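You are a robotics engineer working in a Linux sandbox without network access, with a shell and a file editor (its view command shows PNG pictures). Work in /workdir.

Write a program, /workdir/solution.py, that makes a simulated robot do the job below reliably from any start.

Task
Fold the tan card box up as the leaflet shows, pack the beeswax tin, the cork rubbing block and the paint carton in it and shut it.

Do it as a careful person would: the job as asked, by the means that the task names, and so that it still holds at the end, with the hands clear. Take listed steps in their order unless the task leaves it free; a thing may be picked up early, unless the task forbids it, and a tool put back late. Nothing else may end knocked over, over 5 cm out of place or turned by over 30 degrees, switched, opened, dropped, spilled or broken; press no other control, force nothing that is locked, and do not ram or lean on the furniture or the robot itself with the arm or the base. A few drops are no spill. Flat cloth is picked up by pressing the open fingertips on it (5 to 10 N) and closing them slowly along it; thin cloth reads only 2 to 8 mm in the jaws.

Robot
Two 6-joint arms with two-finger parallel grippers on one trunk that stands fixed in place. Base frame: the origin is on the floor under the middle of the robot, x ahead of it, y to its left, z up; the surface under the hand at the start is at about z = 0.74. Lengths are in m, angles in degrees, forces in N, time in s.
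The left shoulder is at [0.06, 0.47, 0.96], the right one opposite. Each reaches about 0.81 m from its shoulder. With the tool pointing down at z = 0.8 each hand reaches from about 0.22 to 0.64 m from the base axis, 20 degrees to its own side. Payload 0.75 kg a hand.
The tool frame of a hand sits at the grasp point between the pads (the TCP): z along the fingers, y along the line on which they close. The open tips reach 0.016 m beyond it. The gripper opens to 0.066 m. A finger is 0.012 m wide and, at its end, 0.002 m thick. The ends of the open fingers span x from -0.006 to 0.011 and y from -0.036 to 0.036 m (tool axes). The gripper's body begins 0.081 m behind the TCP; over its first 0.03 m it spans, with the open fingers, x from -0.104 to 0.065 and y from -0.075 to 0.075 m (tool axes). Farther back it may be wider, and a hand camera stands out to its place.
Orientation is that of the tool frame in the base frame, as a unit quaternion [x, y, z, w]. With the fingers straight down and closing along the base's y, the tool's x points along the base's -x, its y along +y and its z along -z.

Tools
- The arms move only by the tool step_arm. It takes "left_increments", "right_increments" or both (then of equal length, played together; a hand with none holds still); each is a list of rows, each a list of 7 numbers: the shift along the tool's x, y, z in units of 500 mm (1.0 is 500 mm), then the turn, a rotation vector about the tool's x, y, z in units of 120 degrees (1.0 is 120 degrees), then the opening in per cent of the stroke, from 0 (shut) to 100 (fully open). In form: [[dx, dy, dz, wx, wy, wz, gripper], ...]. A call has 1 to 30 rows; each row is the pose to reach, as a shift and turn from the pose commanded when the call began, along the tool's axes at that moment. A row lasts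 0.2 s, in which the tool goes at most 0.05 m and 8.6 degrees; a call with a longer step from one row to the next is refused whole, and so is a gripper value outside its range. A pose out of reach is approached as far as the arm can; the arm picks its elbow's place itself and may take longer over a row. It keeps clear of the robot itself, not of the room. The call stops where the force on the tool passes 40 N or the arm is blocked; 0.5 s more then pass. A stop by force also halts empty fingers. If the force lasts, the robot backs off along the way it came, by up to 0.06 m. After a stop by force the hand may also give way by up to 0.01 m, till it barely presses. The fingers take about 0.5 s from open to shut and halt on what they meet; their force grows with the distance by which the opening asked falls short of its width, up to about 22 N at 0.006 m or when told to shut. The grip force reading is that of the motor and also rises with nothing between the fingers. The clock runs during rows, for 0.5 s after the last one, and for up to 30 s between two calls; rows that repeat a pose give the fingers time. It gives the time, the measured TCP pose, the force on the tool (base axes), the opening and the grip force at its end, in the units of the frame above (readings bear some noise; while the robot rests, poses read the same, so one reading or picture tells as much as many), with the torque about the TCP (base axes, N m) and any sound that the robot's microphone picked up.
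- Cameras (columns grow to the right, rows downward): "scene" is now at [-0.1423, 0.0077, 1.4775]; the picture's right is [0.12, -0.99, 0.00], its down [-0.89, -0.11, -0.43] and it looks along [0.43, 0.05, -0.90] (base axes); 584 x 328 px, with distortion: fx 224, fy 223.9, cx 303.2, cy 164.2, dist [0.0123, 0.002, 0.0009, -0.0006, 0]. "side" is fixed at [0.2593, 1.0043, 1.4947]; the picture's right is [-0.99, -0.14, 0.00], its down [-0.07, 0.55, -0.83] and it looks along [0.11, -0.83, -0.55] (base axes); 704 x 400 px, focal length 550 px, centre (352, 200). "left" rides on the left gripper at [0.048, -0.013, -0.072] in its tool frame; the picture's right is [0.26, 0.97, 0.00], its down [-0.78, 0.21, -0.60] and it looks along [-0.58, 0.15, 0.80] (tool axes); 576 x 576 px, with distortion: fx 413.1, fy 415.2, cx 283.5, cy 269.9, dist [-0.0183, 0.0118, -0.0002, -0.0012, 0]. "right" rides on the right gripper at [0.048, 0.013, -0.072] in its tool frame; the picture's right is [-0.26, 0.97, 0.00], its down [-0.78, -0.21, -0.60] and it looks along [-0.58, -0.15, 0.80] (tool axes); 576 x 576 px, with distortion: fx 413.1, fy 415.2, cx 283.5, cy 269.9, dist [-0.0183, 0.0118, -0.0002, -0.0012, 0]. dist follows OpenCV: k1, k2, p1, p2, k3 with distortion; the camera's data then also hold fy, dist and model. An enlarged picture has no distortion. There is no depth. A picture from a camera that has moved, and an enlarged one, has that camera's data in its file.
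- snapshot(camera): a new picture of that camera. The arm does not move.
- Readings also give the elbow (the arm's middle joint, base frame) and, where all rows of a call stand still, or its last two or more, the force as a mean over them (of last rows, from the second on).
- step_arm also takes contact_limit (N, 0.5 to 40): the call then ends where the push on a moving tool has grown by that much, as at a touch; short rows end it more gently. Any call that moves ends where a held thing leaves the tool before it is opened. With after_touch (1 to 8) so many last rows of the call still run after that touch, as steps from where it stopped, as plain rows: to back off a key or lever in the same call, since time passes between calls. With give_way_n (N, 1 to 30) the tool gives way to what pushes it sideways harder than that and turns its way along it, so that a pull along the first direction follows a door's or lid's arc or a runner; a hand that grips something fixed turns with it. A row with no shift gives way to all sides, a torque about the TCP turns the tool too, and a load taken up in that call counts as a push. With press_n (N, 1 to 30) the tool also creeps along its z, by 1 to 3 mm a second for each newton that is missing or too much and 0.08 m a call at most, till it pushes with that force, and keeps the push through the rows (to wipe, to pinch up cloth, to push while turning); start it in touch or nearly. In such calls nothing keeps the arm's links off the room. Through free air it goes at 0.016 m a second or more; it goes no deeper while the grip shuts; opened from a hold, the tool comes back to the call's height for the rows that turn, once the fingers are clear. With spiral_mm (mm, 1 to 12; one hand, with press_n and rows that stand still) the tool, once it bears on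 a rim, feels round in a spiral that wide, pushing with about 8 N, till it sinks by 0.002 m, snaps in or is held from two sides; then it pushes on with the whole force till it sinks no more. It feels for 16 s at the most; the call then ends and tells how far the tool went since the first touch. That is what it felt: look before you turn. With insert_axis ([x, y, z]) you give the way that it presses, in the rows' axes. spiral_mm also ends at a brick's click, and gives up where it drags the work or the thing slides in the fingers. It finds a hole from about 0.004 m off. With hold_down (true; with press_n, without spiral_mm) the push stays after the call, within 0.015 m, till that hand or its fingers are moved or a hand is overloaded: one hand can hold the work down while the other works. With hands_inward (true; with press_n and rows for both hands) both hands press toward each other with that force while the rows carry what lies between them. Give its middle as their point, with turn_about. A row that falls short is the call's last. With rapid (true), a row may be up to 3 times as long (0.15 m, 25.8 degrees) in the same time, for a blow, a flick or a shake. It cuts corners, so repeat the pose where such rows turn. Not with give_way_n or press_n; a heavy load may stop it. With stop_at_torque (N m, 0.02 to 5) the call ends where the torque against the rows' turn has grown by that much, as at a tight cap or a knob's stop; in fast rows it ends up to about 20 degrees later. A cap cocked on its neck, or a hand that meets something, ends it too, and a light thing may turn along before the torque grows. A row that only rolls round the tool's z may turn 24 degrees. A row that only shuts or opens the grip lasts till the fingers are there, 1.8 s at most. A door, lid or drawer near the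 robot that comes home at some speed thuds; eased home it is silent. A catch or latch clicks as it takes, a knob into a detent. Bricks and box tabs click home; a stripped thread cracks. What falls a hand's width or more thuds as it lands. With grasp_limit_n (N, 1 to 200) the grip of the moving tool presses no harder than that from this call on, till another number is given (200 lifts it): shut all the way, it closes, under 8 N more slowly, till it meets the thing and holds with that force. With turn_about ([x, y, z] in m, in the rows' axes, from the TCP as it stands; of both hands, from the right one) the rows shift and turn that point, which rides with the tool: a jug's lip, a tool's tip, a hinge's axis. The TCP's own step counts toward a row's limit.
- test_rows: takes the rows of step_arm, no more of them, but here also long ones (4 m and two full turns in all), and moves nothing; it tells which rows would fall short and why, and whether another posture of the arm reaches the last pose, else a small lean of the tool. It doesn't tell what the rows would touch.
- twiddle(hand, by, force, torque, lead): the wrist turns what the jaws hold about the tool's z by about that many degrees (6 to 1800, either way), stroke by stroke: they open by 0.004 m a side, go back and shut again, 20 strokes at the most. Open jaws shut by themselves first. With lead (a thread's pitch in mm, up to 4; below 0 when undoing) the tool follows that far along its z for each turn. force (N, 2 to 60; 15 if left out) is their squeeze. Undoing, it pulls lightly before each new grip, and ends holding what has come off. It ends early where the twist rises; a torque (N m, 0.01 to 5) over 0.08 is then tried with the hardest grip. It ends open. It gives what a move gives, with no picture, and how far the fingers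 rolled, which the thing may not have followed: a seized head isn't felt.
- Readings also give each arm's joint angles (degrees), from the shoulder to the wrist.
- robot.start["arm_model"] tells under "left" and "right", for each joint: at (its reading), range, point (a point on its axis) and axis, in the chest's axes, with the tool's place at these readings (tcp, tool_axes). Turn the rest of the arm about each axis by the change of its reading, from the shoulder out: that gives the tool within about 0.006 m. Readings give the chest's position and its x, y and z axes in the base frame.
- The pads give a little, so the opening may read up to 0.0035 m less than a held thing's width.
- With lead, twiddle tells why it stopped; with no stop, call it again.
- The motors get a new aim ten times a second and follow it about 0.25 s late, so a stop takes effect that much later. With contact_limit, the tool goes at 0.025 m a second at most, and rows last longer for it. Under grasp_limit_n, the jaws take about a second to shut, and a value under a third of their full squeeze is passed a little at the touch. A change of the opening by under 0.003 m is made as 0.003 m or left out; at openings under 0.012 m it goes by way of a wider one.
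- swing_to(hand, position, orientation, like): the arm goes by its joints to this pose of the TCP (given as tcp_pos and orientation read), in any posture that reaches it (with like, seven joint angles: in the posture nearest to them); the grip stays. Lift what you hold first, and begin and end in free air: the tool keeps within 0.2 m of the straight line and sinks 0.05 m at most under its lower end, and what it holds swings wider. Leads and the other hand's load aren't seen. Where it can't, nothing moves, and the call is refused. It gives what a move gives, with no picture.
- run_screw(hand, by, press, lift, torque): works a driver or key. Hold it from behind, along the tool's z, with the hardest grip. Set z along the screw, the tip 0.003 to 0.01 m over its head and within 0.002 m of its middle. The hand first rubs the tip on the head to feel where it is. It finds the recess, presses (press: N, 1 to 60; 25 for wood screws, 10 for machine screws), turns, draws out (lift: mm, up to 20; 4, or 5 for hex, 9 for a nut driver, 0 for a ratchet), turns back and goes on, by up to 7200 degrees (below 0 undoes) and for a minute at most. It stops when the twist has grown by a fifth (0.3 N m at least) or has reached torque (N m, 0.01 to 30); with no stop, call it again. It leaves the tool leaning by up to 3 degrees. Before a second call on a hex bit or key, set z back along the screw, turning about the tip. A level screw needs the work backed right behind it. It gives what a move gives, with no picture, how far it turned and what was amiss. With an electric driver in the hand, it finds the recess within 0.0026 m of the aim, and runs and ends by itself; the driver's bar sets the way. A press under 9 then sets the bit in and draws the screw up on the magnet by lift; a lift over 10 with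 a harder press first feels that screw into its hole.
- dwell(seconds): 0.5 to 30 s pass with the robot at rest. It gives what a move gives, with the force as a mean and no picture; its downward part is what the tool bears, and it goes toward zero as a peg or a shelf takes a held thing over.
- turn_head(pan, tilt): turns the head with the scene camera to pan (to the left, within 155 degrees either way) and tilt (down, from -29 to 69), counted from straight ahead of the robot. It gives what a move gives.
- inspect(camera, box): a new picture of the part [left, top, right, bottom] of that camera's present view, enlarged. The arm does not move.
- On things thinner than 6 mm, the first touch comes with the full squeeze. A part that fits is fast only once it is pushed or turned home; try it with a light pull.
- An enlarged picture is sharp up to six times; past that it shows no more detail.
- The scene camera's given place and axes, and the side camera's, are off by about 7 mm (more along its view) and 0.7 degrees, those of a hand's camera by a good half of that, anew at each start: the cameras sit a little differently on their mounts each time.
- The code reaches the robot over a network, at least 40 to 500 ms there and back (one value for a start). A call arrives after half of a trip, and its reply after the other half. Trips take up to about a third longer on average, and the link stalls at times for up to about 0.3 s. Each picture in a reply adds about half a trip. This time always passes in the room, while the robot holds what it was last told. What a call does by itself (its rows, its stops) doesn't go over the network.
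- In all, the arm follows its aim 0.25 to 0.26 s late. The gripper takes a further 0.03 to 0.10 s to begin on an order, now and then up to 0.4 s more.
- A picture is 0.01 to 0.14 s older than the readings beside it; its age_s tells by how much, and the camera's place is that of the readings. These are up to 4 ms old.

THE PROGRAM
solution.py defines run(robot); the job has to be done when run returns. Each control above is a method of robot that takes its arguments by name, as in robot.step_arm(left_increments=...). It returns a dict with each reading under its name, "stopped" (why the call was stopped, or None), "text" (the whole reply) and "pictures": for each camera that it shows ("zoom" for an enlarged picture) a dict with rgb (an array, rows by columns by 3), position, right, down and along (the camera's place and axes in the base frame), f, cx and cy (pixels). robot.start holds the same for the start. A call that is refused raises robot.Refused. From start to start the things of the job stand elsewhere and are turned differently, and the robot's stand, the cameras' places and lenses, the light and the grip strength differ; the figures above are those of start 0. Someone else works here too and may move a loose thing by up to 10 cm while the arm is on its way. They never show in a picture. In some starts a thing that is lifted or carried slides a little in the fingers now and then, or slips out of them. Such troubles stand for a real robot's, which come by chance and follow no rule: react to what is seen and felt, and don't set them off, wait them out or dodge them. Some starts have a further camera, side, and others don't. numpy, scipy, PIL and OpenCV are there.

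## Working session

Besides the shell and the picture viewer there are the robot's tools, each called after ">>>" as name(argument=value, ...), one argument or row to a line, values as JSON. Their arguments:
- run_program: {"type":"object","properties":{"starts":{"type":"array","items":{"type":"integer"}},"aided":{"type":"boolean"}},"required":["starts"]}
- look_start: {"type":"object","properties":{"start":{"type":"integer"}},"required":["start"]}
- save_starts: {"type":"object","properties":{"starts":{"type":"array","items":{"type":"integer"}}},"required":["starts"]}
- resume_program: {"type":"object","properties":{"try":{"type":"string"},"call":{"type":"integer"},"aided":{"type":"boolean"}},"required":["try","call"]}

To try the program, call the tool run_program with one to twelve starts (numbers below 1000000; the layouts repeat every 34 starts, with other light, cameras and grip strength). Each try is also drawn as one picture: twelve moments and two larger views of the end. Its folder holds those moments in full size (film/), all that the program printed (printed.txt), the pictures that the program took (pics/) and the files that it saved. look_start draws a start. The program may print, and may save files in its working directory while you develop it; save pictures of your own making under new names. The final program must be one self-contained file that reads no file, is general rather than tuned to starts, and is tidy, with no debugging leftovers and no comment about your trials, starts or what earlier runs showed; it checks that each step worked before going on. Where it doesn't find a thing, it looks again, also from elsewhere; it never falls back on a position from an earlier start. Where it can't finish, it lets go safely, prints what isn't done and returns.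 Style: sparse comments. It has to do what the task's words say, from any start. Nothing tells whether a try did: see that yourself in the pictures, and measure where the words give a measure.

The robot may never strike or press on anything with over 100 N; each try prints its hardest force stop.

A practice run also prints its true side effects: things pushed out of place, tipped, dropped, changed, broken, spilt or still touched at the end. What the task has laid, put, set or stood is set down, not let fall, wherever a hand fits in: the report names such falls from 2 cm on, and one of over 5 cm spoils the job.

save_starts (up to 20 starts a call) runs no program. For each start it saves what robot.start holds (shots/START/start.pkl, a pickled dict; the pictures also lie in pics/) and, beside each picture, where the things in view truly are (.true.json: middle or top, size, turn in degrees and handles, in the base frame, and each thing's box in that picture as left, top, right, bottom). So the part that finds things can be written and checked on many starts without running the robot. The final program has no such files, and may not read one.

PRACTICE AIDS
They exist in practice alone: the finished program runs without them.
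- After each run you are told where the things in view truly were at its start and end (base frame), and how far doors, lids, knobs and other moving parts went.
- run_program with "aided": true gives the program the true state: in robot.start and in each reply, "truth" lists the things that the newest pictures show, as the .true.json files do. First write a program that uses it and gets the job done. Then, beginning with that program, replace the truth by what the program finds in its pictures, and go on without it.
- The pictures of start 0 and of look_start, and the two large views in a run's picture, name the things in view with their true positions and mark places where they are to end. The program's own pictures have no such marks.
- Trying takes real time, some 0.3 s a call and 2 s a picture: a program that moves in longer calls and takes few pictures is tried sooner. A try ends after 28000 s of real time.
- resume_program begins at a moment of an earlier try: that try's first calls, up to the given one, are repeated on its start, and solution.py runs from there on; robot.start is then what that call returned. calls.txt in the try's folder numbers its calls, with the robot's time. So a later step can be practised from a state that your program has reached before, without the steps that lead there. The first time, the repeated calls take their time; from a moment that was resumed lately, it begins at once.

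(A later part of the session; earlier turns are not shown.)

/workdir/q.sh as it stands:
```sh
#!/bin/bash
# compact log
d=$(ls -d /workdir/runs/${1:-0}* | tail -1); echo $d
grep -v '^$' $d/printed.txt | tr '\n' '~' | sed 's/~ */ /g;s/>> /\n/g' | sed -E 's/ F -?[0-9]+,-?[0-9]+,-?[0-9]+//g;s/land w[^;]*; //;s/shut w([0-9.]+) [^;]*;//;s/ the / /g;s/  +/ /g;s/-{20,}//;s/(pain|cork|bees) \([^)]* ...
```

>>> run_program(
  starts=[1025,1030,1041,1051],
  aided=true,
)

```text
start 1025: the program ran to its end; ended at 1369 s after 664 calls; force stops 2, the hardest at 40 N; side effects: none; picture: runs/101_start1025/film.png
truly, at the start (base frame, m): tan card box middle [0.342, -0.011, 0.741], turned 174.0 degrees; beeswax tin middle [0.539, -0.107, 0.75], turned 155.0 degrees; tan card box inside top [0.341, -0.013, 0.743], turned 174.0 degrees; cork rubbing block middle [0.564, 0.086, 0.75], turned -3.0 degrees; paint carton middle [0.62, 0.201, 0.75], turned -118.0 degrees; tan card box left back ear middle [0.445, -0.134, 0.741], turned to 0.0 degrees (shut 90.0, open 0.0); tan card box back wall middle [0.329, -0.122, 0.741], turned to -0.0 degrees (shut 90.0, open 0.0); tan card box left lid wing middle [0.422, -0.242, 0.741], turned to 0.0 degrees (shut 90.0, open 0.0); tan card box lid middle [0.317, -0.227, 0.741], turned to 0.0 degrees (shut 90.0, open 0.0); tan card box left side middle [0.457, -0.024, 0.741], turned to 0.0 degrees (shut 90.0, open 0.0); tan card box right back ear middle [0.214, -0.108, 0.741], turned to 0.0 degrees (shut 90.0, open 0.0); tan card box right lid wing middle [0.212, -0.218, 0.741], turned to 0.0 degrees (shut 90.0, open 0.0); tan card box lid flap middle [0.306, -0.328, 0.741], turned to 0.0 degrees (shut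 90.0, open 0.0); tan card box right side middle [0.226, 0.002, 0.741], turned to 0.0 degrees (shut 90.0, open 0.0); tan card box right front ear middle [0.239, 0.114, 0.741], turned to -0.0 degrees (shut 90.0, open 0.0); tan card box front wall middle [0.354, 0.1, 0.741], turned to -0.0 degrees (shut 90.0, open 0.0)
truly, at the end (base frame, m): tan card box middle [0.325, 0.014, 0.741], turned 179.0 degrees; beeswax tin middle [0.281, 0.014, 0.753], turned 113.0 degrees; tan card box inside top [0.325, 0.012, 0.743], turned 179.0 degrees; cork rubbing block middle [0.36, -0.022, 0.753], turned 0.0 degrees; paint carton middle [0.358, 0.039, 0.753], turned 179.0 degrees; tapered walnut key middle [0.532, 0.411, 0.757], turned -90.0 degrees; tapered walnut key middle [0.532, 0.453, 0.757], turned -90.0 degrees; tapered walnut key middle [0.532, 0.495, 0.757], turned -90.0 degrees; pin rest middle [0.532, 0.495, 0.747], turned -90.0 degrees; walnut treadle bar middle [0.532, 0.537, 0.756], turned -90.0 degrees; tan card box wall top middle [0.326, 0.097, 0.791], turned to 84.2 degrees (shut 90.0, open 0.0); tan card box front wall middle [0.326, 0.101, 0.766], turned to 89.4 degrees (shut 90.0, open 0.0); tan card box inner wall middle [0.326, 0.093, 0.767], turned to 94.9 degrees (shut 90.0, open 0.0); tan card box lid flap middle [0.326, 0.089, 0.772], turned to 87.7 degrees (shut 90.0, open 0.0); tan card box right front ear middle [0.263, 0.098, 0.766], turned to 89.6 degrees (shut 90.0, open 0.0); tan card box left front ear middle [0.388, 0.096, 0.766], turned to 89.6 degrees (shut 90.0, open 0.0)
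truly, parts that move: tan card box left back ear turns from 90 (shut) to 0 (open) degrees: 0 at the start, -54.1 to 145.5 on the way, 90 at the end; tan card box back wall turns from 90 (shut) to 0 (open) degrees: -0 at the start, -0.3 to 90.5 on the way, 90.5 at the end; tan card box left lid wing turns from 90 (shut) to 0 (open) degrees: 0 at the start, 0 to 158.6 on the way, 94.5 at the end; tan card box lid turns from 90 (shut) to 0 (open) degrees: 0 at the start, -0.3 to 91.9 on the way, 91.9 at the end; tan card box left side turns from 90 (shut) to 0 (open) degrees: 0 at the start, 0 to 153.4 on the way, 89.6 at the end; tan card box right back ear turns from 90 (shut) to 0 (open) degrees: 0 at the start, -47.9 to 148.5 on the way, 90 at the end; tan card box right lid wing turns from 90 (shut) to 0 (open) degrees: 0 at the start, 0 to 150.5 on the way, 89.6 at the end; tan card box lid flap turns from 90 (shut) to 0 (open) degrees: 0 at the start, 0 to 128.6 on the way, 87.7 at the end
L=38 LW=95 
  = (377,68,-1.1) flap 18(18) box=376,69,-2 FL=18 #498 
>> folding the flap 
  held m 2,3,0 w66 F -3,-6,4 box=376,70,-2 FL=129 
  = (375,71,-1.2) flap 74(76) box=374,73,-2 FL=76 #514 
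>> moving the box to pack it 
  = (325,10,-0.3) box=323,11,-1 FL=75 #528 
>> fetching the beeswax tin slide beeswax tin right (-48, -40, 0) 505 bees (563,-123,-102.0) 1.00 e[ 0. -3.] 
  pressed m -1,0,1 w16 F -11,-7,13  
  dragged m -2,-2,2 w16 F -3,0,5  
  = (325,10,-0.3)  #539 bees (515,-162,-102.0) 1.00 e[3. 1.] 
>> packing the beeswax tin bees (513,-166,-102.0) 0.99 e[ 1. -3.] 
  gripped g15 m 2,2,2 w51 F 13,9,-1  
  over m 0,0,-2 w51 F -6,-15,0  
  down m 2,1,4 w51 F -6,-12,12  
  = (325,10,-0.3)  #562 bees (285,10,-102.0) 0.99 e[ 6. -1.] 
>> fetching the paint carton slide paint carton left (-64, 24, 0) 505 pain (626,197,62.0) 0.96 e[ 6. -4.] 
  pressed m 0,-1,4 w16 F -5,2,13  
  dragged m -3,1,4 w16 F -2,1,6  (swing left [-1.8 -3.9 -8.2]) (swing left [-4.7  0.7 -6.9]) 
  = (325,10,-0.3)  #576 
  pain (551,229,62.0) 0.95 e[1. 1.] 
>> packing the paint carton pain (553,227,62.0) 0.97 e[ 3. -1.] 
  gripped g15 m 1,1,0 w41 F -9,3,3  
  over m -2,2,1 w41 F -8,12,0  
  down m 1,0,-1 w41 F -8,10,5  
  = (325,10,-0.3)  #599 
  pain (361,36,0.0) 0.95 e[ 5. -0.] 
>> fetching the cork rubbing block slide cork rubbing block left (-64, 112, 0) 505 cork (608,76,-4.0) 0.97 e[ 6. -4.] 
  pressed m -1,-5,7 w16 F -9,6,10  
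  dragged m 0,2,4 w16 F 0,-1,0  
  = (325,10,-0.3)  #609 cork (542,203,-8.0) 0.96 e[0. 1.] 
>> packing the cork rubbing block cork (544,199,-8.0) 0.97 e[ 2. -3.] 
  gripped g16 m 1,0,3 w39 F 7,-3,0  
  over m 0,0,-5 w39 F -10,17,1  
  down m 3,-2,2 w39 F 1,-1,8  
  = (325,10,-0.3)  #629 cork (364,-26,-2.0) 0.77 e[ 6. -2.] 
>> shutting the lid sight 76 [-0.3 -0.  -1.9] 
  stands m 0,2,3 w10 F -5,3,19 FW=90 
  lifted m 3,-3,1 w2 F -5,-13,0 LID=15 FL=60 
  let go m 1,1,-2 w30 F 1,-1,-6 LID=3 FL=66 
  under m 2,-1,1 w0 F -5,-3,5 box=324,11,-1 
  stood m 2,1,0 w0 F -6,-13,4 LBE=90 RBE=90 BW=90 LID=5 LW=94 
  lid64 m -1,-1,0 w0 F -5,-9,3 LID=64 
  lid62 m -2,1,-2 w0 F 6,10,-2 FW=89 LID=63 FL=75 
  lid61 m -1,0,-2 w0 F 4,6,-3 BW=89 LID=64 FL=88 
  lid67 m -1,-1,-1 w0 F -5,-11,7 FW=90 BW=90 LID=67 FL=96 
  lid73 m -1,-2,-3 w0 F -5,-9,4 LID=75 FL=102 
  lid79 m -1,-1,-2 w0 F -5,-12,7 LID=80 
  down m -3,0,0 w0 F -4,-8,12 box=324,13,-1 FW=89 LID=92 FL=89 
  = (327,12,-0.2) back 88(90) lid 91(92) flap 88(88) box=325,14,-1 FL=88 #664 
DONE
clock 1368 real 1980 cpu 27

start 1030: the program ran to its end; ended at 1054 s after 550 calls; force stops 0; side effects: none; picture: runs/101_start1030/film.png
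truly, at the start (base frame, m): tan card box middle [0.315, -0.008, 0.741], turned -166.0 degrees; beeswax tin middle [0.619, 0.262, 0.75], turned 56.0 degrees; tan card box inside top [0.315, -0.01, 0.743], turned -166.0 degrees; cork rubbing block middle [0.493, 0.173, 0.75], turned -143.0 degrees; paint carton middle [0.581, 0.012, 0.75], turned 80.0 degrees; tan card box inner wall middle [0.274, 0.153, 0.741], turned to -0.0 degrees (shut 90.0, open 0.0); tan card box left front ear middle [0.399, 0.13, 0.741], turned to -0.0 degrees (shut 90.0, open 0.0); tan card box wall top middle [0.28, 0.127, 0.741], turned to -0.0 degrees (shut 90.0, open 0.0); tan card box front wall middle [0.287, 0.1, 0.741], turned to -0.0 degrees (shut 90.0, open 0.0); tan card box left side middle [0.427, 0.021, 0.741], turned to 0.0 degrees (shut 90.0, open 0.0); tan card box back wall middle [0.342, -0.116, 0.741], turned to -0.0 degrees (shut 90.0, open 0.0); tan card box right side middle [0.202, -0.037, 0.741], turned to 0.0 degrees (shut 90.0, open 0.0); tan card box right front ear middle [0.175, 0.072, 0.741], turned to -0.0 degrees (shut 90.0, open 0.0); tan card box right back ear middle [0.23, -0.144, 0.741], turned to 0.0 degrees (shut 90.0, open 0.0); tapered walnut key middle [0.532, 0.461, 0.757], turned -90.0 degrees; tan card box left back ear middle [0.455, -0.087, 0.741], turned to 0.0 degrees (shut 90.0, open 0.0)
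truly, at the end (base frame, m): tan card box middle [0.336, 0.012, 0.741], turned -178.0 degrees; beeswax tin middle [0.292, 0.012, 0.753], turned 81.0 degrees; tan card box inside top [0.336, 0.011, 0.743], turned -178.0 degrees; cork rubbing block middle [0.374, -0.02, 0.753], turned -179.0 degrees; paint carton middle [0.37, 0.039, 0.753], turned -179.0 degrees; tapered walnut key middle [0.532, 0.461, 0.757], turned -90.0 degrees; tapered walnut key middle [0.532, 0.503, 0.757], turned -90.0 degrees; tapered walnut key middle [0.532, 0.545, 0.757], turned -90.0 degrees; pin rest middle [0.532, 0.545, 0.747], turned -90.0 degrees; walnut treadle bar middle [0.532, 0.587, 0.756], turned -90.0 degrees; tan card box wall top middle [0.333, 0.096, 0.791], turned to 82.9 degrees (shut 90.0, open 0.0); tan card box front wall middle [0.333, 0.099, 0.766], turned to 89.5 degrees (shut 90.0, open 0.0); brass pivot pin middle [0.529, 0.629, 0.756], turned -90.0 degrees; tan card box inner wall middle [0.333, 0.092, 0.767], turned to 96.2 degrees (shut 90.0, open 0.0); tan card box lid flap middle [0.333, 0.088, 0.774], turned to 87.9 degrees (shut 90.0, open 0.0); tan card box left front ear middle [0.395, 0.098, 0.766], turned to 89.6 degrees (shut 90.0, open 0.0)
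truly, parts that move: tan card box inner wall turns from 90 (shut) to 0 (open) degrees: -0 at the start, -0 to 111 on the way, 96.2 at the end; tan card box left front ear turns from 90 (shut) to 0 (open) degrees: -0 at the start, -30.8 to 148.8 on the way, 89.6 at the end; tan card box wall top turns from 90 (shut) to 0 (open) degrees: -0 at the start, -0 to 97.8 on the way, 82.9 at the end; tan card box front wall turns from 90 (shut) to 0 (open) degrees: -0 at the start, -0.2 to 90.6 on the way, 89.5 at the end; tan card box left side turns from 90 (shut) to 0 (open) degrees: 0 at the start, 0 to 147.4 on the way, 89.5 at the end; tan card box back wall turns from 90 (shut) to 0 (open) degrees: -0 at the start, -0.3 to 90.5 on the way, 90.5 at the end; tan card box right side turns from 90 (shut) to 0 (open) degrees: 0 at the start, 0 to 147.3 on the way, 89.5 at the end; tan card box right front ear turns from 90 (shut) to 0 (open) degrees: -0 at the start, -30.3 to 145.2 on the way, 89.6 at the end
,5.2 out 341.8,0.0 Fz16; shut w60.6 g7 in 278.7,2.3 out 339.2,-0.3 Fz26; 
  up from 61 ff7 m 0,0,1 w57 F -6,-14,22 box=386,74,-1 FL=37 LW=92 
  = (381,80,-0.6) flap 16(18) box=386,80,-1 FL=18 RW=90 #402 
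>> folding the flap 
  held m 2,3,-1 w66 F -2,-5,5 FL=132 
  = (381,80,-0.6) flap 77(78) box=385,80,-1 FL=78 #418 
>> moving the box to pack it 
  = (326,11,-0.5) box=330,11,-1 FL=77 #432 
>> packing the cork rubbing block cork (284,296,52.0) 0.95 e[-6.  0.] 
  gripped g14 m -1,0,0 w39 F -5,3,4  
  over m -4,0,-3 w39 F -10,16,0 RBE=86 
  down m 1,-1,1 w39 F -1,1,8 box=331,11,-1 
  = (327,11,-0.6)  #450 cork (367,-22,4.0) 0.86 e[-1.  2.] 
>> fetching the beeswax tin slide beeswax tin left (-32, 16, 0) 560 bees (615,263,-102.0) 1.00 e[-4.  1.] 
  pressed m 0,0,0 w16 F 7,-3,14  
  dragged m -2,2,0 w16 F 16,-7,4  
  = (327,11,-0.6)  #461 bees (576,282,-102.0) 0.99 e[-6.  1.] 
>> packing the beeswax tin bees (578,283,-102.0) 1.00 e[-4.  2.] 
  gripped g15 m 0,-1,2 w51 F 5,-2,0  
  over m -2,-1,-2 w51 F -7,13,1  
  down m 1,0,3 w51 F 0,2,10  
  = (327,11,-0.6)  #484 bees (289,12,-102.0) 0.88 e[2. 1.] 
>> fetching the paint carton slide paint carton left (-88, 112, 0) 560 pain (577,14,80.0) 0.99 e[-4.  2.] 
  pressed m 0,0,1 w16 F -8,8,10  
  dragged m 0,2,0 w16 F 13,-11,4  
  = (327,10,-0.6)  #495 
  pain (486,130,82.0) 0.95 e[-5.  2.] 
>> packing the paint carton pain (486,130,-96.0) 0.94 e[-5.  2.] 
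  gripped g14 m 0,-1,2 w41 F 15,-12,0  
  over m -1,0,1 w41 F -3,4,-5  
  down m 0,-1,3 w41 F -6,8,8  
  = (327,10,-0.6)  #515 
  pain (364,36,-2.0) 0.95 e[-2.  1.] cork (367,-24,-2.0) 0.77 e[-1. -0.] 
>> shutting the lid sight 63 [ 0.8 -0.8 -0.7] 
  stands m 0,2,-1 w11 F -4,5,14 box=331,10,-1 LFE=91 RFE=91 FW=90 
  lifted m 2,-4,1 w2 F -8,-11,1 box=332,8,0 LFE=90 RFE=90 LID=14 FL=63 
  let go m 1,1,-3 w30 F 0,0,-7 LID=-1 FL=70 
  under m 2,-6,0 w0 F -7,-15,9 LFE=91 RFE=91 LID=-3 FL=72 
  stood m 1,0,0 w0 F -5,-11,4 box=334,9,0 LBE=90 RBE=90 BW=90 LID=1 
  lid64 m 0,-1,-2 w0 F -5,-9,3 LFE=90 RFE=90 LID=64 FL=74 
  lid62 m -3,-2,-5 w0 F 7,10,-4 FW=89 
  lid61 m -2,-1,-4 w0 F 7,9,-3 box=334,10,1 FW=90 LID=62 FL=84 
  lid67 m -1,-1,-3 w0 F -5,-9,6 box=334,11,1 LID=68 FL=94 
  lid73 m 0,-1,-2 w0 F -4,-8,5 box=335,12,0 LID=73 FL=98 
  lid79 m -1,-2,-4 w0 F -5,-9,5 box=335,13,1 LID=80 FL=99 
  down m -1,-2,-2 w0 F -4,-10,10 box=335,12,2 LS=90 RS=90 LID=92 FL=89 
  = (332,12,2.1) back 88(90) lid 91(92) flap 88(88) box=336,12,2 FL=88 #550 
DONE
clock 1054 real 1600 cpu 29

start 1041: the program ran to its end; ended at 1129 s after 601 calls; force stops 0; side effects: none; picture: runs/101_start1041/film.png
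truly, at the start (base frame, m): tan card box middle [0.292, 0.076, 0.741], turned 162.0 degrees; beeswax tin middle [0.55, 0.284, 0.75], turned -34.0 degrees; tan card box inside top [0.292, 0.074, 0.743], turned 162.0 degrees; cork rubbing block middle [0.503, -0.181, 0.75], turned 16.0 degrees; paint carton middle [0.561, 0.16, 0.75], turned -171.0 degrees; tan card box left back ear middle [0.368, -0.066, 0.741], turned to 0.0 degrees (shut 90.0, open 0.0); tan card box wall top middle [0.336, 0.208, 0.741], turned to -0.0 degrees (shut 90.0, open 0.0); tan card box inner wall middle [0.344, 0.234, 0.741], turned to -0.0 degrees (shut 90.0, open 0.0); tan card box front wall middle [0.327, 0.181, 0.741], turned to -0.0 degrees (shut 90.0, open 0.0); tan card box left lid wing middle [0.324, -0.167, 0.741], turned to 0.0 degrees (shut 90.0, open 0.0); tan card box back wall middle [0.257, -0.03, 0.741], turned to -0.0 degrees (shut 90.0, open 0.0); tan card box left front ear middle [0.437, 0.146, 0.741], turned to -0.0 degrees (shut 90.0, open 0.0); tan card box lid middle [0.224, -0.131, 0.741], turned to 0.0 degrees (shut 90.0, open 0.0); tan card box left side middle [0.402, 0.039, 0.741], turned to 0.0 degrees (shut 90.0, open 0.0); tan card box right front ear middle [0.217, 0.219, 0.741], turned to -0.0 degrees (shut 90.0, open 0.0); tan card box right side middle [0.182, 0.112, 0.741], turned to 0.0 degrees (shut 90.0, open 0.0)
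truly, at the end (base frame, m): tan card box middle [0.324, 0.015, 0.741], turned 180.0 degrees; beeswax tin middle [0.279, 0.013, 0.753], turned -13.0 degrees; tan card box inside top [0.324, 0.013, 0.743], turned 180.0 degrees; cork rubbing block middle [0.358, -0.022, 0.753], turned 0.0 degrees; paint carton middle [0.36, 0.038, 0.753], turned -180.0 degrees; tapered walnut key middle [0.532, 0.461, 0.757], turned -90.0 degrees; tapered walnut key middle [0.532, 0.503, 0.757], turned -90.0 degrees; tapered walnut key middle [0.532, 0.545, 0.757], turned -90.0 degrees; pin rest middle [0.532, 0.545, 0.747], turned -90.0 degrees; tan card box wall top middle [0.324, 0.098, 0.791], turned to 85.5 degrees (shut 90.0, open 0.0); tan card box front wall middle [0.324, 0.102, 0.766], turned to 89.4 degrees (shut 90.0, open 0.0); walnut treadle bar middle [0.532, 0.587, 0.756], turned -90.0 degrees; tan card box lid flap middle [0.324, 0.09, 0.774], turned to 88.0 degrees (shut 90.0, open 0.0); tan card box inner wall middle [0.324, 0.095, 0.767], turned to 93.6 degrees (shut 90.0, open 0.0); tan card box right front ear middle [0.262, 0.098, 0.766], turned to 89.6 degrees (shut 90.0, open 0.0); tan card box left front ear middle [0.387, 0.098, 0.766], turned to 89.6 degrees (shut 90.0, open 0.0)
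truly, parts that move: tan card box left back ear turns from 90 (shut) to 0 (open) degrees: 0 at the start, -33.9 to 152.2 on the way, 90 at the end; tan card box wall top turns from 90 (shut) to 0 (open) degrees: -0 at the start, -0 to 97.4 on the way, 85.5 at the end; tan card box inner wall turns from 90 (shut) to 0 (open) degrees: -0 at the start, -0 to 110.4 on the way, 93.6 at the end; tan card box front wall turns from 90 (shut) to 0 (open) degrees: -0 at the start, -0.2 to 90.6 on the way, 89.4 at the end; tan card box left lid wing turns from 90 (shut) to 0 (open) degrees: 0 at the start, 0 to 161 on the way, 95.8 at the end; tan card box back wall turns from 90 (shut) to 0 (open) degrees: -0 at the start, -0.2 to 90.5 on the way, 90.5 at the end; tan card box left front ear turns from 90 (shut) to 0 (open) degrees: -0 at the start, -33.9 to 146.4 on the way, 89.6 at the end; tan card box lid turns from 90 (shut) to 0 (open) degrees: 0 at the start, -2.1 to 91.8 on the way, 91.4 at the end
fting the flap sight 59 [-1.6 -1.9 -0.7] land w66.0 g0 in 274.8,5.3 out 340.6,0.0 Fz15; shut w59.8 g8 in 280.9,2.6 out 340.6,0.0 Fz21; 
  up from 60 ff7 m 0,1,1 w56 F -8,-17,24 box=380,75,-2 FL=38 LW=96 
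  = (385,78,-1.8) flap 18(18) box=380,80,-2 FL=18 #450 
>> folding the flap 
  held m 2,4,-1 w66 F -3,-5,5 FL=134 
  = (384,79,-1.9) flap 78(79) box=379,81,-2 FL=79 #466 
>> moving the box to pack it 
  = (326,10,-0.8) box=321,12,-1 FL=78 #480 
>> packing the beeswax tin bees (557,284,-102.0) 1.00 e[ 7. -0.] 
  gripped g14 m 0,0,0 w52 F 14,-5,-1  
  over m -1,1,-3 w52 F -7,12,1  [reloc err [ 5.  -1.8  0.2] 0.67] 
  down m 1,0,1 w52 F -5,9,8  
  = (326,10,-0.8)  #502 bees (285,10,-102.0) 0.99 e[ 9. -1.] 
>> fetching the cork rubbing block slide cork rubbing block right (-48, -24, 0) 560 cork (590,-167,20.0) 0.91 e[4. 3.] 
  pressed m 0,1,0 w16 F -13,-8,8  
  dragged m -3,-1,-2 w16 F -7,-4,-2  
  = (326,10,-0.8)  #515 cork (538,-200,28.0) 0.97 e[3. 1.] 
>> packing the cork rubbing block cork (540,-198,30.0) 0.95 e[5. 3.] 
  gripped g14 m 2,1,1 w39 F -6,-3,4  
  over m -2,1,0 w39 F -10,-13,0  
  down m 1,-1,2 w39 F -5,-8,9  
  = (326,10,-0.8)  #537 cork (362,-26,4.0) 0.85 e[ 8. -1.] 
>> fetching the paint carton slide paint carton left (-64, 32, 0) 505 pain (606,161,10.0) 0.95 e[ 9. -1.] 
  pressed m 0,1,3 w16 F -11,6,13  
  dragged m -2,0,2 w16 F 5,-2,5 LBE=89 
  = (326,10,-0.8)  #547 
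  pain (536,193,8.0) 0.90 e[ 7. -1.] 
>> packing the paint carton pain (535,195,10.0) 0.91 e[6. 1.] 
  gripped g17 m -2,0,-2 w41 F 0,0,5  
  over m 1,-1,1 w41 F -10,12,0  
  down m 1,-2,1 w41 F -3,3,5  
  = (326,10,-0.8)  #568 
  pain (363,33,0.0) 0.95 e[ 6. -1.] cork (362,-28,-2.0) 0.79 e[ 8. -3.] 
>> shutting the lid sight 51 [-1.8 -0.5 -1.1] 
  stands m 1,1,2 w10 F -4,2,17 FW=90 
  lifted m 1,-3,1 w2 F -7,-12,-1 box=322,11,0 FW=89 LID=14 FL=64 
  let go m 0,0,-2 w30 F -1,-1,-7 FW=90 LID=-1 FL=70 
  under m 2,-3,0 w0 F -9,-10,6 LID=-2 
  stood m 1,3,4 w0 F -6,-10,7 box=323,12,0 LFE=91 LBE=90 RBE=90 WT=85 IW=94 BW=89 LID=1 
  lid64 m 0,-2,-3 w0 F -6,-11,3 BW=90 LID=63 
  lid62 m -1,0,-4 w0 F 5,6,-3 LFE=90 FW=89 WT=86 FL=76 
  lid61 m -1,-1,-3 w0 F 7,9,-2 LID=61 FL=91 
  lid67 m -1,-2,-2 w0 F -8,-13,5 LID=66 FL=99 
  lid73 m -1,-3,-5 w0 F -8,-11,4 LID=74 FL=106 
  lid79 m -1,-2,-3 w0 F -6,-11,7 LID=79 FL=108 
  down m -1,-2,-2 w0 F -6,-11,10 box=324,13,0 LID=92 FL=89 
  = (329,13,0.0) back 88(90) lid 91(91) flap 88(88) box=324,15,0 FL=88 #601 
DONE
clock 1129 real 1698 cpu 26

start 1051: the program ran to its end; ended at 1276 s after 550 calls; force stops 0; side effects: none; picture: runs/101_start1051/film.png
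truly, at the start (base frame, m): tan card box middle [0.351, 0.149, 0.741], turned -167.0 degrees; beeswax tin middle [0.555, -0.131, 0.75], turned 74.0 degrees; tan card box inside top [0.351, 0.147, 0.743], turned -167.0 degrees; cork rubbing block middle [0.577, 0.174, 0.75], turned -77.0 degrees; paint carton middle [0.588, 0.282, 0.75], turned 26.0 degrees; tan card box lid middle [0.398, -0.063, 0.741], turned to 0.0 degrees (shut 90.0, open 0.0); tan card box back wall middle [0.375, 0.04, 0.741], turned to -0.0 degrees (shut 90.0, open 0.0); tan card box right lid wing middle [0.296, -0.089, 0.741], turned to 0.0 degrees (shut 90.0, open 0.0); tan card box right back ear middle [0.262, 0.015, 0.741], turned to 0.0 degrees (shut 90.0, open 0.0); tan card box inner wall middle [0.314, 0.311, 0.741], turned to -0.0 degrees (shut 90.0, open 0.0); tan card box wall top middle [0.32, 0.285, 0.741], turned to -0.0 degrees (shut 90.0, open 0.0); tan card box front wall middle [0.326, 0.257, 0.741], turned to -0.0 degrees (shut 90.0, open 0.0); tan card box left front ear middle [0.439, 0.284, 0.741], turned to -0.0 degrees (shut 90.0, open 0.0); tan card box left lid wing middle [0.503, -0.043, 0.741], turned to 0.0 degrees (shut 90.0, open 0.0); tan card box lid flap middle [0.421, -0.162, 0.741], turned to 0.0 degrees (shut 90.0, open 0.0); tan card box left back ear middle [0.488, 0.066, 0.741], turned to 0.0 degrees (shut 90.0, open 0.0)
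truly, at the end (base frame, m): tan card box middle [0.32, 0.006, 0.741], turned 180.0 degrees; beeswax tin middle [0.279, 0.004, 0.753], turned 35.0 degrees; tan card box inside top [0.32, 0.004, 0.743], turned 180.0 degrees; cork rubbing block middle [0.354, -0.028, 0.753], turned -1.0 degrees; paint carton middle [0.356, 0.031, 0.753], turned 0.0 degrees; tapered walnut key middle [0.582, 0.461, 0.757], turned -90.0 degrees; tapered walnut key middle [0.582, 0.503, 0.757], turned -90.0 degrees; tan card box wall top middle [0.321, 0.089, 0.791], turned to 83.1 degrees (shut 90.0, open 0.0); tapered walnut key middle [0.582, 0.545, 0.757], turned -90.0 degrees; tan card box front wall middle [0.321, 0.092, 0.766], turned to 89.5 degrees (shut 90.0, open 0.0); pin rest middle [0.582, 0.545, 0.747], turned -90.0 degrees; tan card box back wall middle [0.319, -0.082, 0.766], turned to 87.3 degrees (shut 90.0, open 0.0); tan card box inner wall middle [0.321, 0.085, 0.767], turned to 96.0 degrees (shut 90.0, open 0.0); tan card box lid flap middle [0.321, 0.081, 0.773], turned to 87.8 degrees (shut 90.0, open 0.0); tan card box right front ear middle [0.258, 0.089, 0.766], turned to 89.6 degrees (shut 90.0, open 0.0); tan card box left front ear middle [0.383, 0.088, 0.766], turned to 89.6 degrees (shut 90.0, open 0.0)
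truly, parts that move: tan card box lid turns from 90 (shut) to 0 (open) degrees: 0 at the start, -2.9 to 91.8 on the way, 91.7 at the end; tan card box back wall turns from 90 (shut) to 0 (open) degrees: -0 at the start, -0.3 to 90.5 on the way, 87.3 at the end; tan card box right lid wing turns from 90 (shut) to 0 (open) degrees: 0 at the start, 0 to 151.5 on the way, 90.2 at the end; tan card box right back ear turns from 90 (shut) to 0 (open) degrees: 0 at the start, -42.5 to 146.6 on the way, 90 at the end; tan card box inner wall turns from 90 (shut) to 0 (open) degrees: -0 at the start, -0 to 111.2 on the way, 96 at the end; tan card box wall top turns from 90 (shut) to 0 (open) degrees: -0 at the start, -0 to 97.3 on the way, 83.1 at the end; tan card box front wall turns from 90 (shut) to 0 (open) degrees: -0 at the start, -0.2 to 90.6 on the way, 89.5 at the end; tan card box left front ear turns from 90 (shut) to 0 (open) degrees: -0 at the start, -30.7 to 149.7 on the way, 89.6 at the end
p 20(18) box=384,79,-2 FL=18 #387 
>> folding the flap 
  held m 2,3,0 w66 F -1,-3,5 FL=130 
  = (383,78,-2.4) flap 76(77) box=383,80,-2 FL=77 #403 
>> moving the box to pack it 
  = (330,12,-2.0) box=331,13,-2 FL=76 #417 
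>> moving the box to pack it [reloc err [-0. -1.  0.] 0.68] 
  = (318,4,-0.9) box=318,5,-1 #432 
>> packing the paint carton pain (587,277,26.0) 0.93 e[-1. -5.] 
  gripped g16 m -1,1,-2 w41 F 2,-1,1  
  over m 0,0,-1 w41 F -9,12,1  [reloc err [-0.1 -1.3  0.1] 0.69] 
  down m -1,0,-1 w41 F 0,0,6  
  = (318,4,-0.9)  #451 
  pain (354,30,0.0) 0.94 e[ 0. -0.] 
>> fetching the cork rubbing block slide cork rubbing block left (-40, 16, 0) 505 cork (573,172,-78.0) 0.98 e[-4. -2.] 
  pressed m 4,2,6 w16 F -5,4,10  
  dragged m -2,2,-2 w16 F 0,0,-2  
  = (318,4,-0.9)  #463 cork (511,169,-56.0) 0.96 e[-1. -2.] 
>> packing the cork rubbing block cork (510,169,-56.0) 0.93 e[-2. -2.] 
  gripped g15 m 2,-1,3 w39 F -4,2,0  
  over m 0,2,-5 w39 F -10,17,-1  
  down m 0,-1,3 w39 F -2,3,9 box=319,4,-1 
  = (318,3,-0.8)  #486 cork (355,-30,-2.0) 0.74 e[ 2. -1.] 
>> fetching the beeswax tin slide beeswax tin right (-64, -32, 0) 505 bees (583,-137,-102.0) 0.99 e[-3. -3.] 
  pressed m -1,0,1 w16 F -2,0,11  
  dragged m -3,-1,1 w16 F 5,3,4  
  = (319,3,-0.9)  #497 cork (355,-31,-2.0) 0.78 e[ 2. -2.] bees (517,-170,-102.0) 0.99 e[ 0. -1.] 
>> packing the beeswax tin bees (515,-172,-102.0) 0.97 e[-2. -3.] 
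  gripped g14 m 1,-1,-1 w52 F -5,-4,3  
  over m -1,-1,0 w52 F -4,-9,1  [reloc err [-0.4 -1.3  0.1] 0.65] 
  down m 0,-1,1 w52 F -1,0,9  
  = (319,3,-0.9)  #519 cork (356,-31,0.0) 0.76 e[ 3. -2.] bees (281,2,-102.0) 0.98 e[ 4. -0.] 
>> shutting the lid sight 67 [-0.7 -0.  -1.8] 
  stands m 1,1,1 w11 F -2,4,17 LFE=91 
  lifted m 2,-4,1 w2 F -6,-12,0 box=319,3,-1 LFE=90 LID=13 FL=63 
  let go m 0,0,-2 w30 F 0,0,-7 box=318,3,-1 LFE=91 LID=-1 FL=68 
  under m 5,-6,0 w0 F -7,-16,8 box=319,3,-1 FW=91 LID=-3 FL=70 
  stood m 2,4,4 w0 F -5,-10,6 box=320,4,-1 RFE=91 LBE=90 RBE=90 BW=90 LID=1 
  lid64 m 0,-1,-2 w0 F -5,-10,4 LID=64 FL=71 
  lid62 m -2,-1,-3 w0 F 6,11,-2 LFE=90 RFE=90 FW=89 LID=63 FL=76 
  lid61 m -2,-2,-3 w0 F 7,9,-3 box=320,4,0 BW=89 FL=89 
  lid67 m 0,-2,-1 w0 F -6,-13,6 FW=90 BW=90 LID=66 FL=96 
  lid73 m 0,-2,-2 w0 F -4,-10,5 LID=73 FL=102 
  lid79 m 0,-2,-2 w0 F -5,-11,6 LID=80 
  down m -1,-2,-1 w0 F -4,-9,9 box=320,5,0 LID=92 FL=89 
  = (320,4,-0.6) back 88(87) lid 91(92) flap 88(88) box=320,6,0 BW=87 FL=88 #550 
DONE
clock 1276 real 1813 cpu 24
```

```bash
cd /workdir && for s in 1025 1030 1041 1051; do echo "== $s"; grep -o '^>> [a-z ]*\|Trouble.*' runs/101_start$s/printed.txt | sed 's/>> //;s/ the / /g;s/ \(sight\|slide\|pain\|cork\|bees\|land\) *$//;s/ slide.*//' | cut -c1-130 | uniq -c | awk '{c=$1; $1=""; printf "%s%s;", $0, (c>1? " x" c:"")}'; echo; done; ./q.sh 101_start1025 250 | head -32
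```

```text
== 1025
 moving aside cork rubbing block; moving aside beeswax tin; moving box to fold it; lifting near side; Trouble in lifting near side: stopped in row 2 (left hand): force on tool passed its limit at 40 N (the readings; lifting near side; Trouble in lifting near side: stopped in row 1 (left hand): force on tool passed its limit at 40 N (the readings; moving box to fold it; lifting near side; moving box to fold it; lifting near side; moving box to fold it; folding near side; moving box to fold it; lifting far side; moving box to fold it; folding far side; folding near front ear; folding far front ear; squaring near side; squaring far side; lifting inner wall; moving box to fold it; folding front wall; seating front wall; folding near back ear; folding far back ear; lifting near wing; folding near wing; lifting far wing; folding far wing; lifting flap; folding flap; moving box to pack it; fetching beeswax tin; packing beeswax tin; fetching paint carton; packing paint carton; fetching cork rubbing block; packing cork rubbing block; shutting lid;
== 1030
 moving aside cork rubbing block x2; moving box to fold it; lifting near side x2; folding near side; moving box to fold it; lifting far side; folding far side; folding near front ear; folding far front ear; squaring near side; squaring far side; lifting inner wall; moving box to fold it; folding front wall; seating front wall; folding near back ear; folding far back ear; lifting near wing; folding near wing; lifting far wing; folding far wing; lifting flap; folding flap; moving box to pack it; packing cork rubbing block; fetching beeswax tin; packing beeswax tin; fetching paint carton; packing paint carton; shutting lid;
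== 1041
 moving aside paint carton; moving aside cork rubbing block; moving box to fold it x3; lifting near side x2; moving box to fold it; folding near side; moving box to fold it; lifting far side; folding far side; folding near front ear; folding far front ear; squaring near side; squaring far side; moving box to fold it; lifting inner wall; folding front wall; seating front wall; folding near back ear; folding far back ear; lifting near wing; folding near wing; lifting far wing; folding far wing; lifting flap; folding flap; moving box to pack it; packing beeswax tin; fetching cork rubbing block; packing cork rubbing block; fetching paint carton; packing paint carton; shutting lid;
== 1051
 moving aside beeswax tin; moving box to fold it; lifting near side; folding near side; moving box to fold it; lifting far side; folding far side; folding near front ear; folding far front ear; squaring near side; squaring far side; lifting inner wall; moving box to fold it; folding front wall; seating front wall; folding near back ear; folding far back ear; lifting near wing; folding near wing; lifting far wing; folding far wing; lifting flap; folding flap; moving box to pack it x2; packing paint carton; fetching cork rubbing block; packing cork rubbing block; fetching beeswax tin; packing beeswax tin; shutting lid;
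/workdir/runs/101_start1025
(swing left [-1.7 -1.3 1.9]) (swing right [0.5 3.4 2.7]) 316 217 143 45 87 144 126 168 111 133 152 134 124 318 [1.0, 1.0, 1.0, 0.5, 1.0, 1.0, 0.9, 0.9, 0.9, 0.9, 1.0, 0.9] [reloc err [ 0.9 -0.9 0.1] 1.00] end -348.0 #35 
moving aside CB slide CB left (32, 0, 0) 505 pressed m 3,-1,6 w16 dragged m -2,0,-2 w16 = (343,-12,-5.9) #47 
moving aside BT slide BT right (16, -8, 0) 505 bees (538,-109,-102.0) 1.00 e[-1. -2.] pressed m -1,1,2 w16 dragged m 4,-4,1 w16 = (343,-12,-5.9) #57 
moving box to fold it = (391,41,-2.8) WT=1 #72 
lifting near side sight 148 [ 0.2 -0.9 0.2] up from 61 ff0 m 4,-1,-1 w47 Trouble in lifting near side: stopped in row 2 (left hand): force on tool passed its limit at 40 N (the readings (swing left [ 5. -2.2 0.2]) (swing right [ 0.1 -0.2 1.2]) = (400
lifting near side sight 157 [-0.3 -3.7 -0.8] up from 61 ff0 m 5,0,-1 w47 Trouble in lifting near side: stopped in row 1 (left hand): force on tool passed its limit at 40 N (the readings (swing left [ 1.6 -0.1 0.9]) (swing right [ 1.6 -0.1 3.6]) = (41
moving box to fold it = (398,44,-0.9) #116 
lifting near side sight 151 [-0.1 -3.1 -0.8] up from 60 ff0 m 3,-1,-1 w46 = (405,43,-1.7) near side 2(0) #128 
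moving box to fold it = (394,45,-0.2) #143 
lifting near side sight 161 [-0.4 -1.6 -0.7] up from 61 ff6 m 1,-1,1 w57 RS=38 = (403,44,-0.9) near side 18(18) #158 
moving box to fold it = (393,46,-0.2) #173 
folding near side held m 2,-1,-1 w66 RS=152 RFE=-48 RBE=-48 WT=0 = (391,45,-0.4) near side 89(90) near front ear -24(-24) near back ear -24(-24) RFE=-24 #191 
moving box to fold it = (377,45,-0.1) #206 
lifting far side sight 105 [-0.1 1.5 -2.1] up from 64 ff7 m -2,3,1 w60 LS=40 RS=90 RBE=-24 = (370,45,0.8) far side 20(19) #222 
moving box to fold it = (383,45,0.7) #237 
folding far side held m 3,2,-1 w66 LS=153 LFE=-54 LBE=-54 = (382,43,0.8) far side 92(91) far front ear -26(-27) far back ear -26(-27) #257 
folding near front ear sight 68 [-1.6 -3. 0.5] held m 0,1,1 w11 LS=91 RS=80 LFE=-27 RFE=141 LBE=-27 = (382,43,0.8) near side 78(80) near front ear 84(84) RFE=84 #275 
folding far front ear sight 54 [-1.7 -0.2 -3.2] held m 0,0,-2 w11 LS=85 LFE=146 = (381,42,0.6) far side 85(84) far front ear 87(87) #293 
squaring near side pushed m -6,-1,0 w66 LS=84 RS=92 LFE=87 = (382,41,0.6) near side 90(91) #307 
squaring far side pushed m 4,1,0 w66 LS=92 RS=91 = (380,39,0.7) far side 93(91) #324 
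lifting inner wall sight 56 [-3.7 -0.2 -0.8] up from 60 ff6 m 0,-1,1 w58 LS=91 WT=20 IW=20 = (382,28,1.0) inner 14(6) WT=6 IW=6 #338 
moving box to fold it = (379,47,0.1) #353 
folding front wall inner m -3,-1,0 w27 LS=90 RS=90 LFE=90 RFE=90 FW=90 WT=98 IW=58 (slipped off) shut g33 m 0,-1,3 w9 TILT1 WT=69 IW=111 BW=1 [heard click, click] open m -1,-2,1 w30 WT=79 IW=100 BW=0 (swing left [-1.9 -0.3 -3.7]) (swing right [-0.9 0
seating front wall pressed m 0,1,0 w50 WT=84 IW=95 = (379,48,-1.2) FW=89 #387 
folding near back ear sight 109 [ 0.1 -1.6 -5. ] held m 1,1,-1 w11 RBE=148 = (378,48,-1.0) near side 92(90) near back ear 90(88) #405 
folding far back ear sight 107 [1.7 2.1 0.1] held m 0,0,-1 w11 LBE=146 RBE=88 = (378,49,-1.0) far side 92(90) far back ear 87(86) #423 
lifting near wing sight 56 [4. 1. 0.7] up from 61 ff9 m -1,0,0 w57 LBE=86 RW=39 = (383,52,0.1) near wing 18(19) RW=19 #437 
folding near wing held m 1,1,-1 w66 RW=150 = (379,57,0.2) near wing 90(90) RW=90 #453 
lifting far wing sight 61 [3.2 3.6 0.8] up from 64 ff9 m -1,-1,1 w59 LW=40 = (375,57,-0.8) far wing 18(20) #467 
folding far wing held m -2,0,-3 w66 LW=159 = (376,59,-1.0) far wing 92(95) #485 
lifting flap sight 59 [3.6 2.1 2.1] up from 61 ff6 m 1,-1,1 w57 FL=38 LW=95 = (377,68,-1.1) flap 18(18) FL=18 #498 
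```

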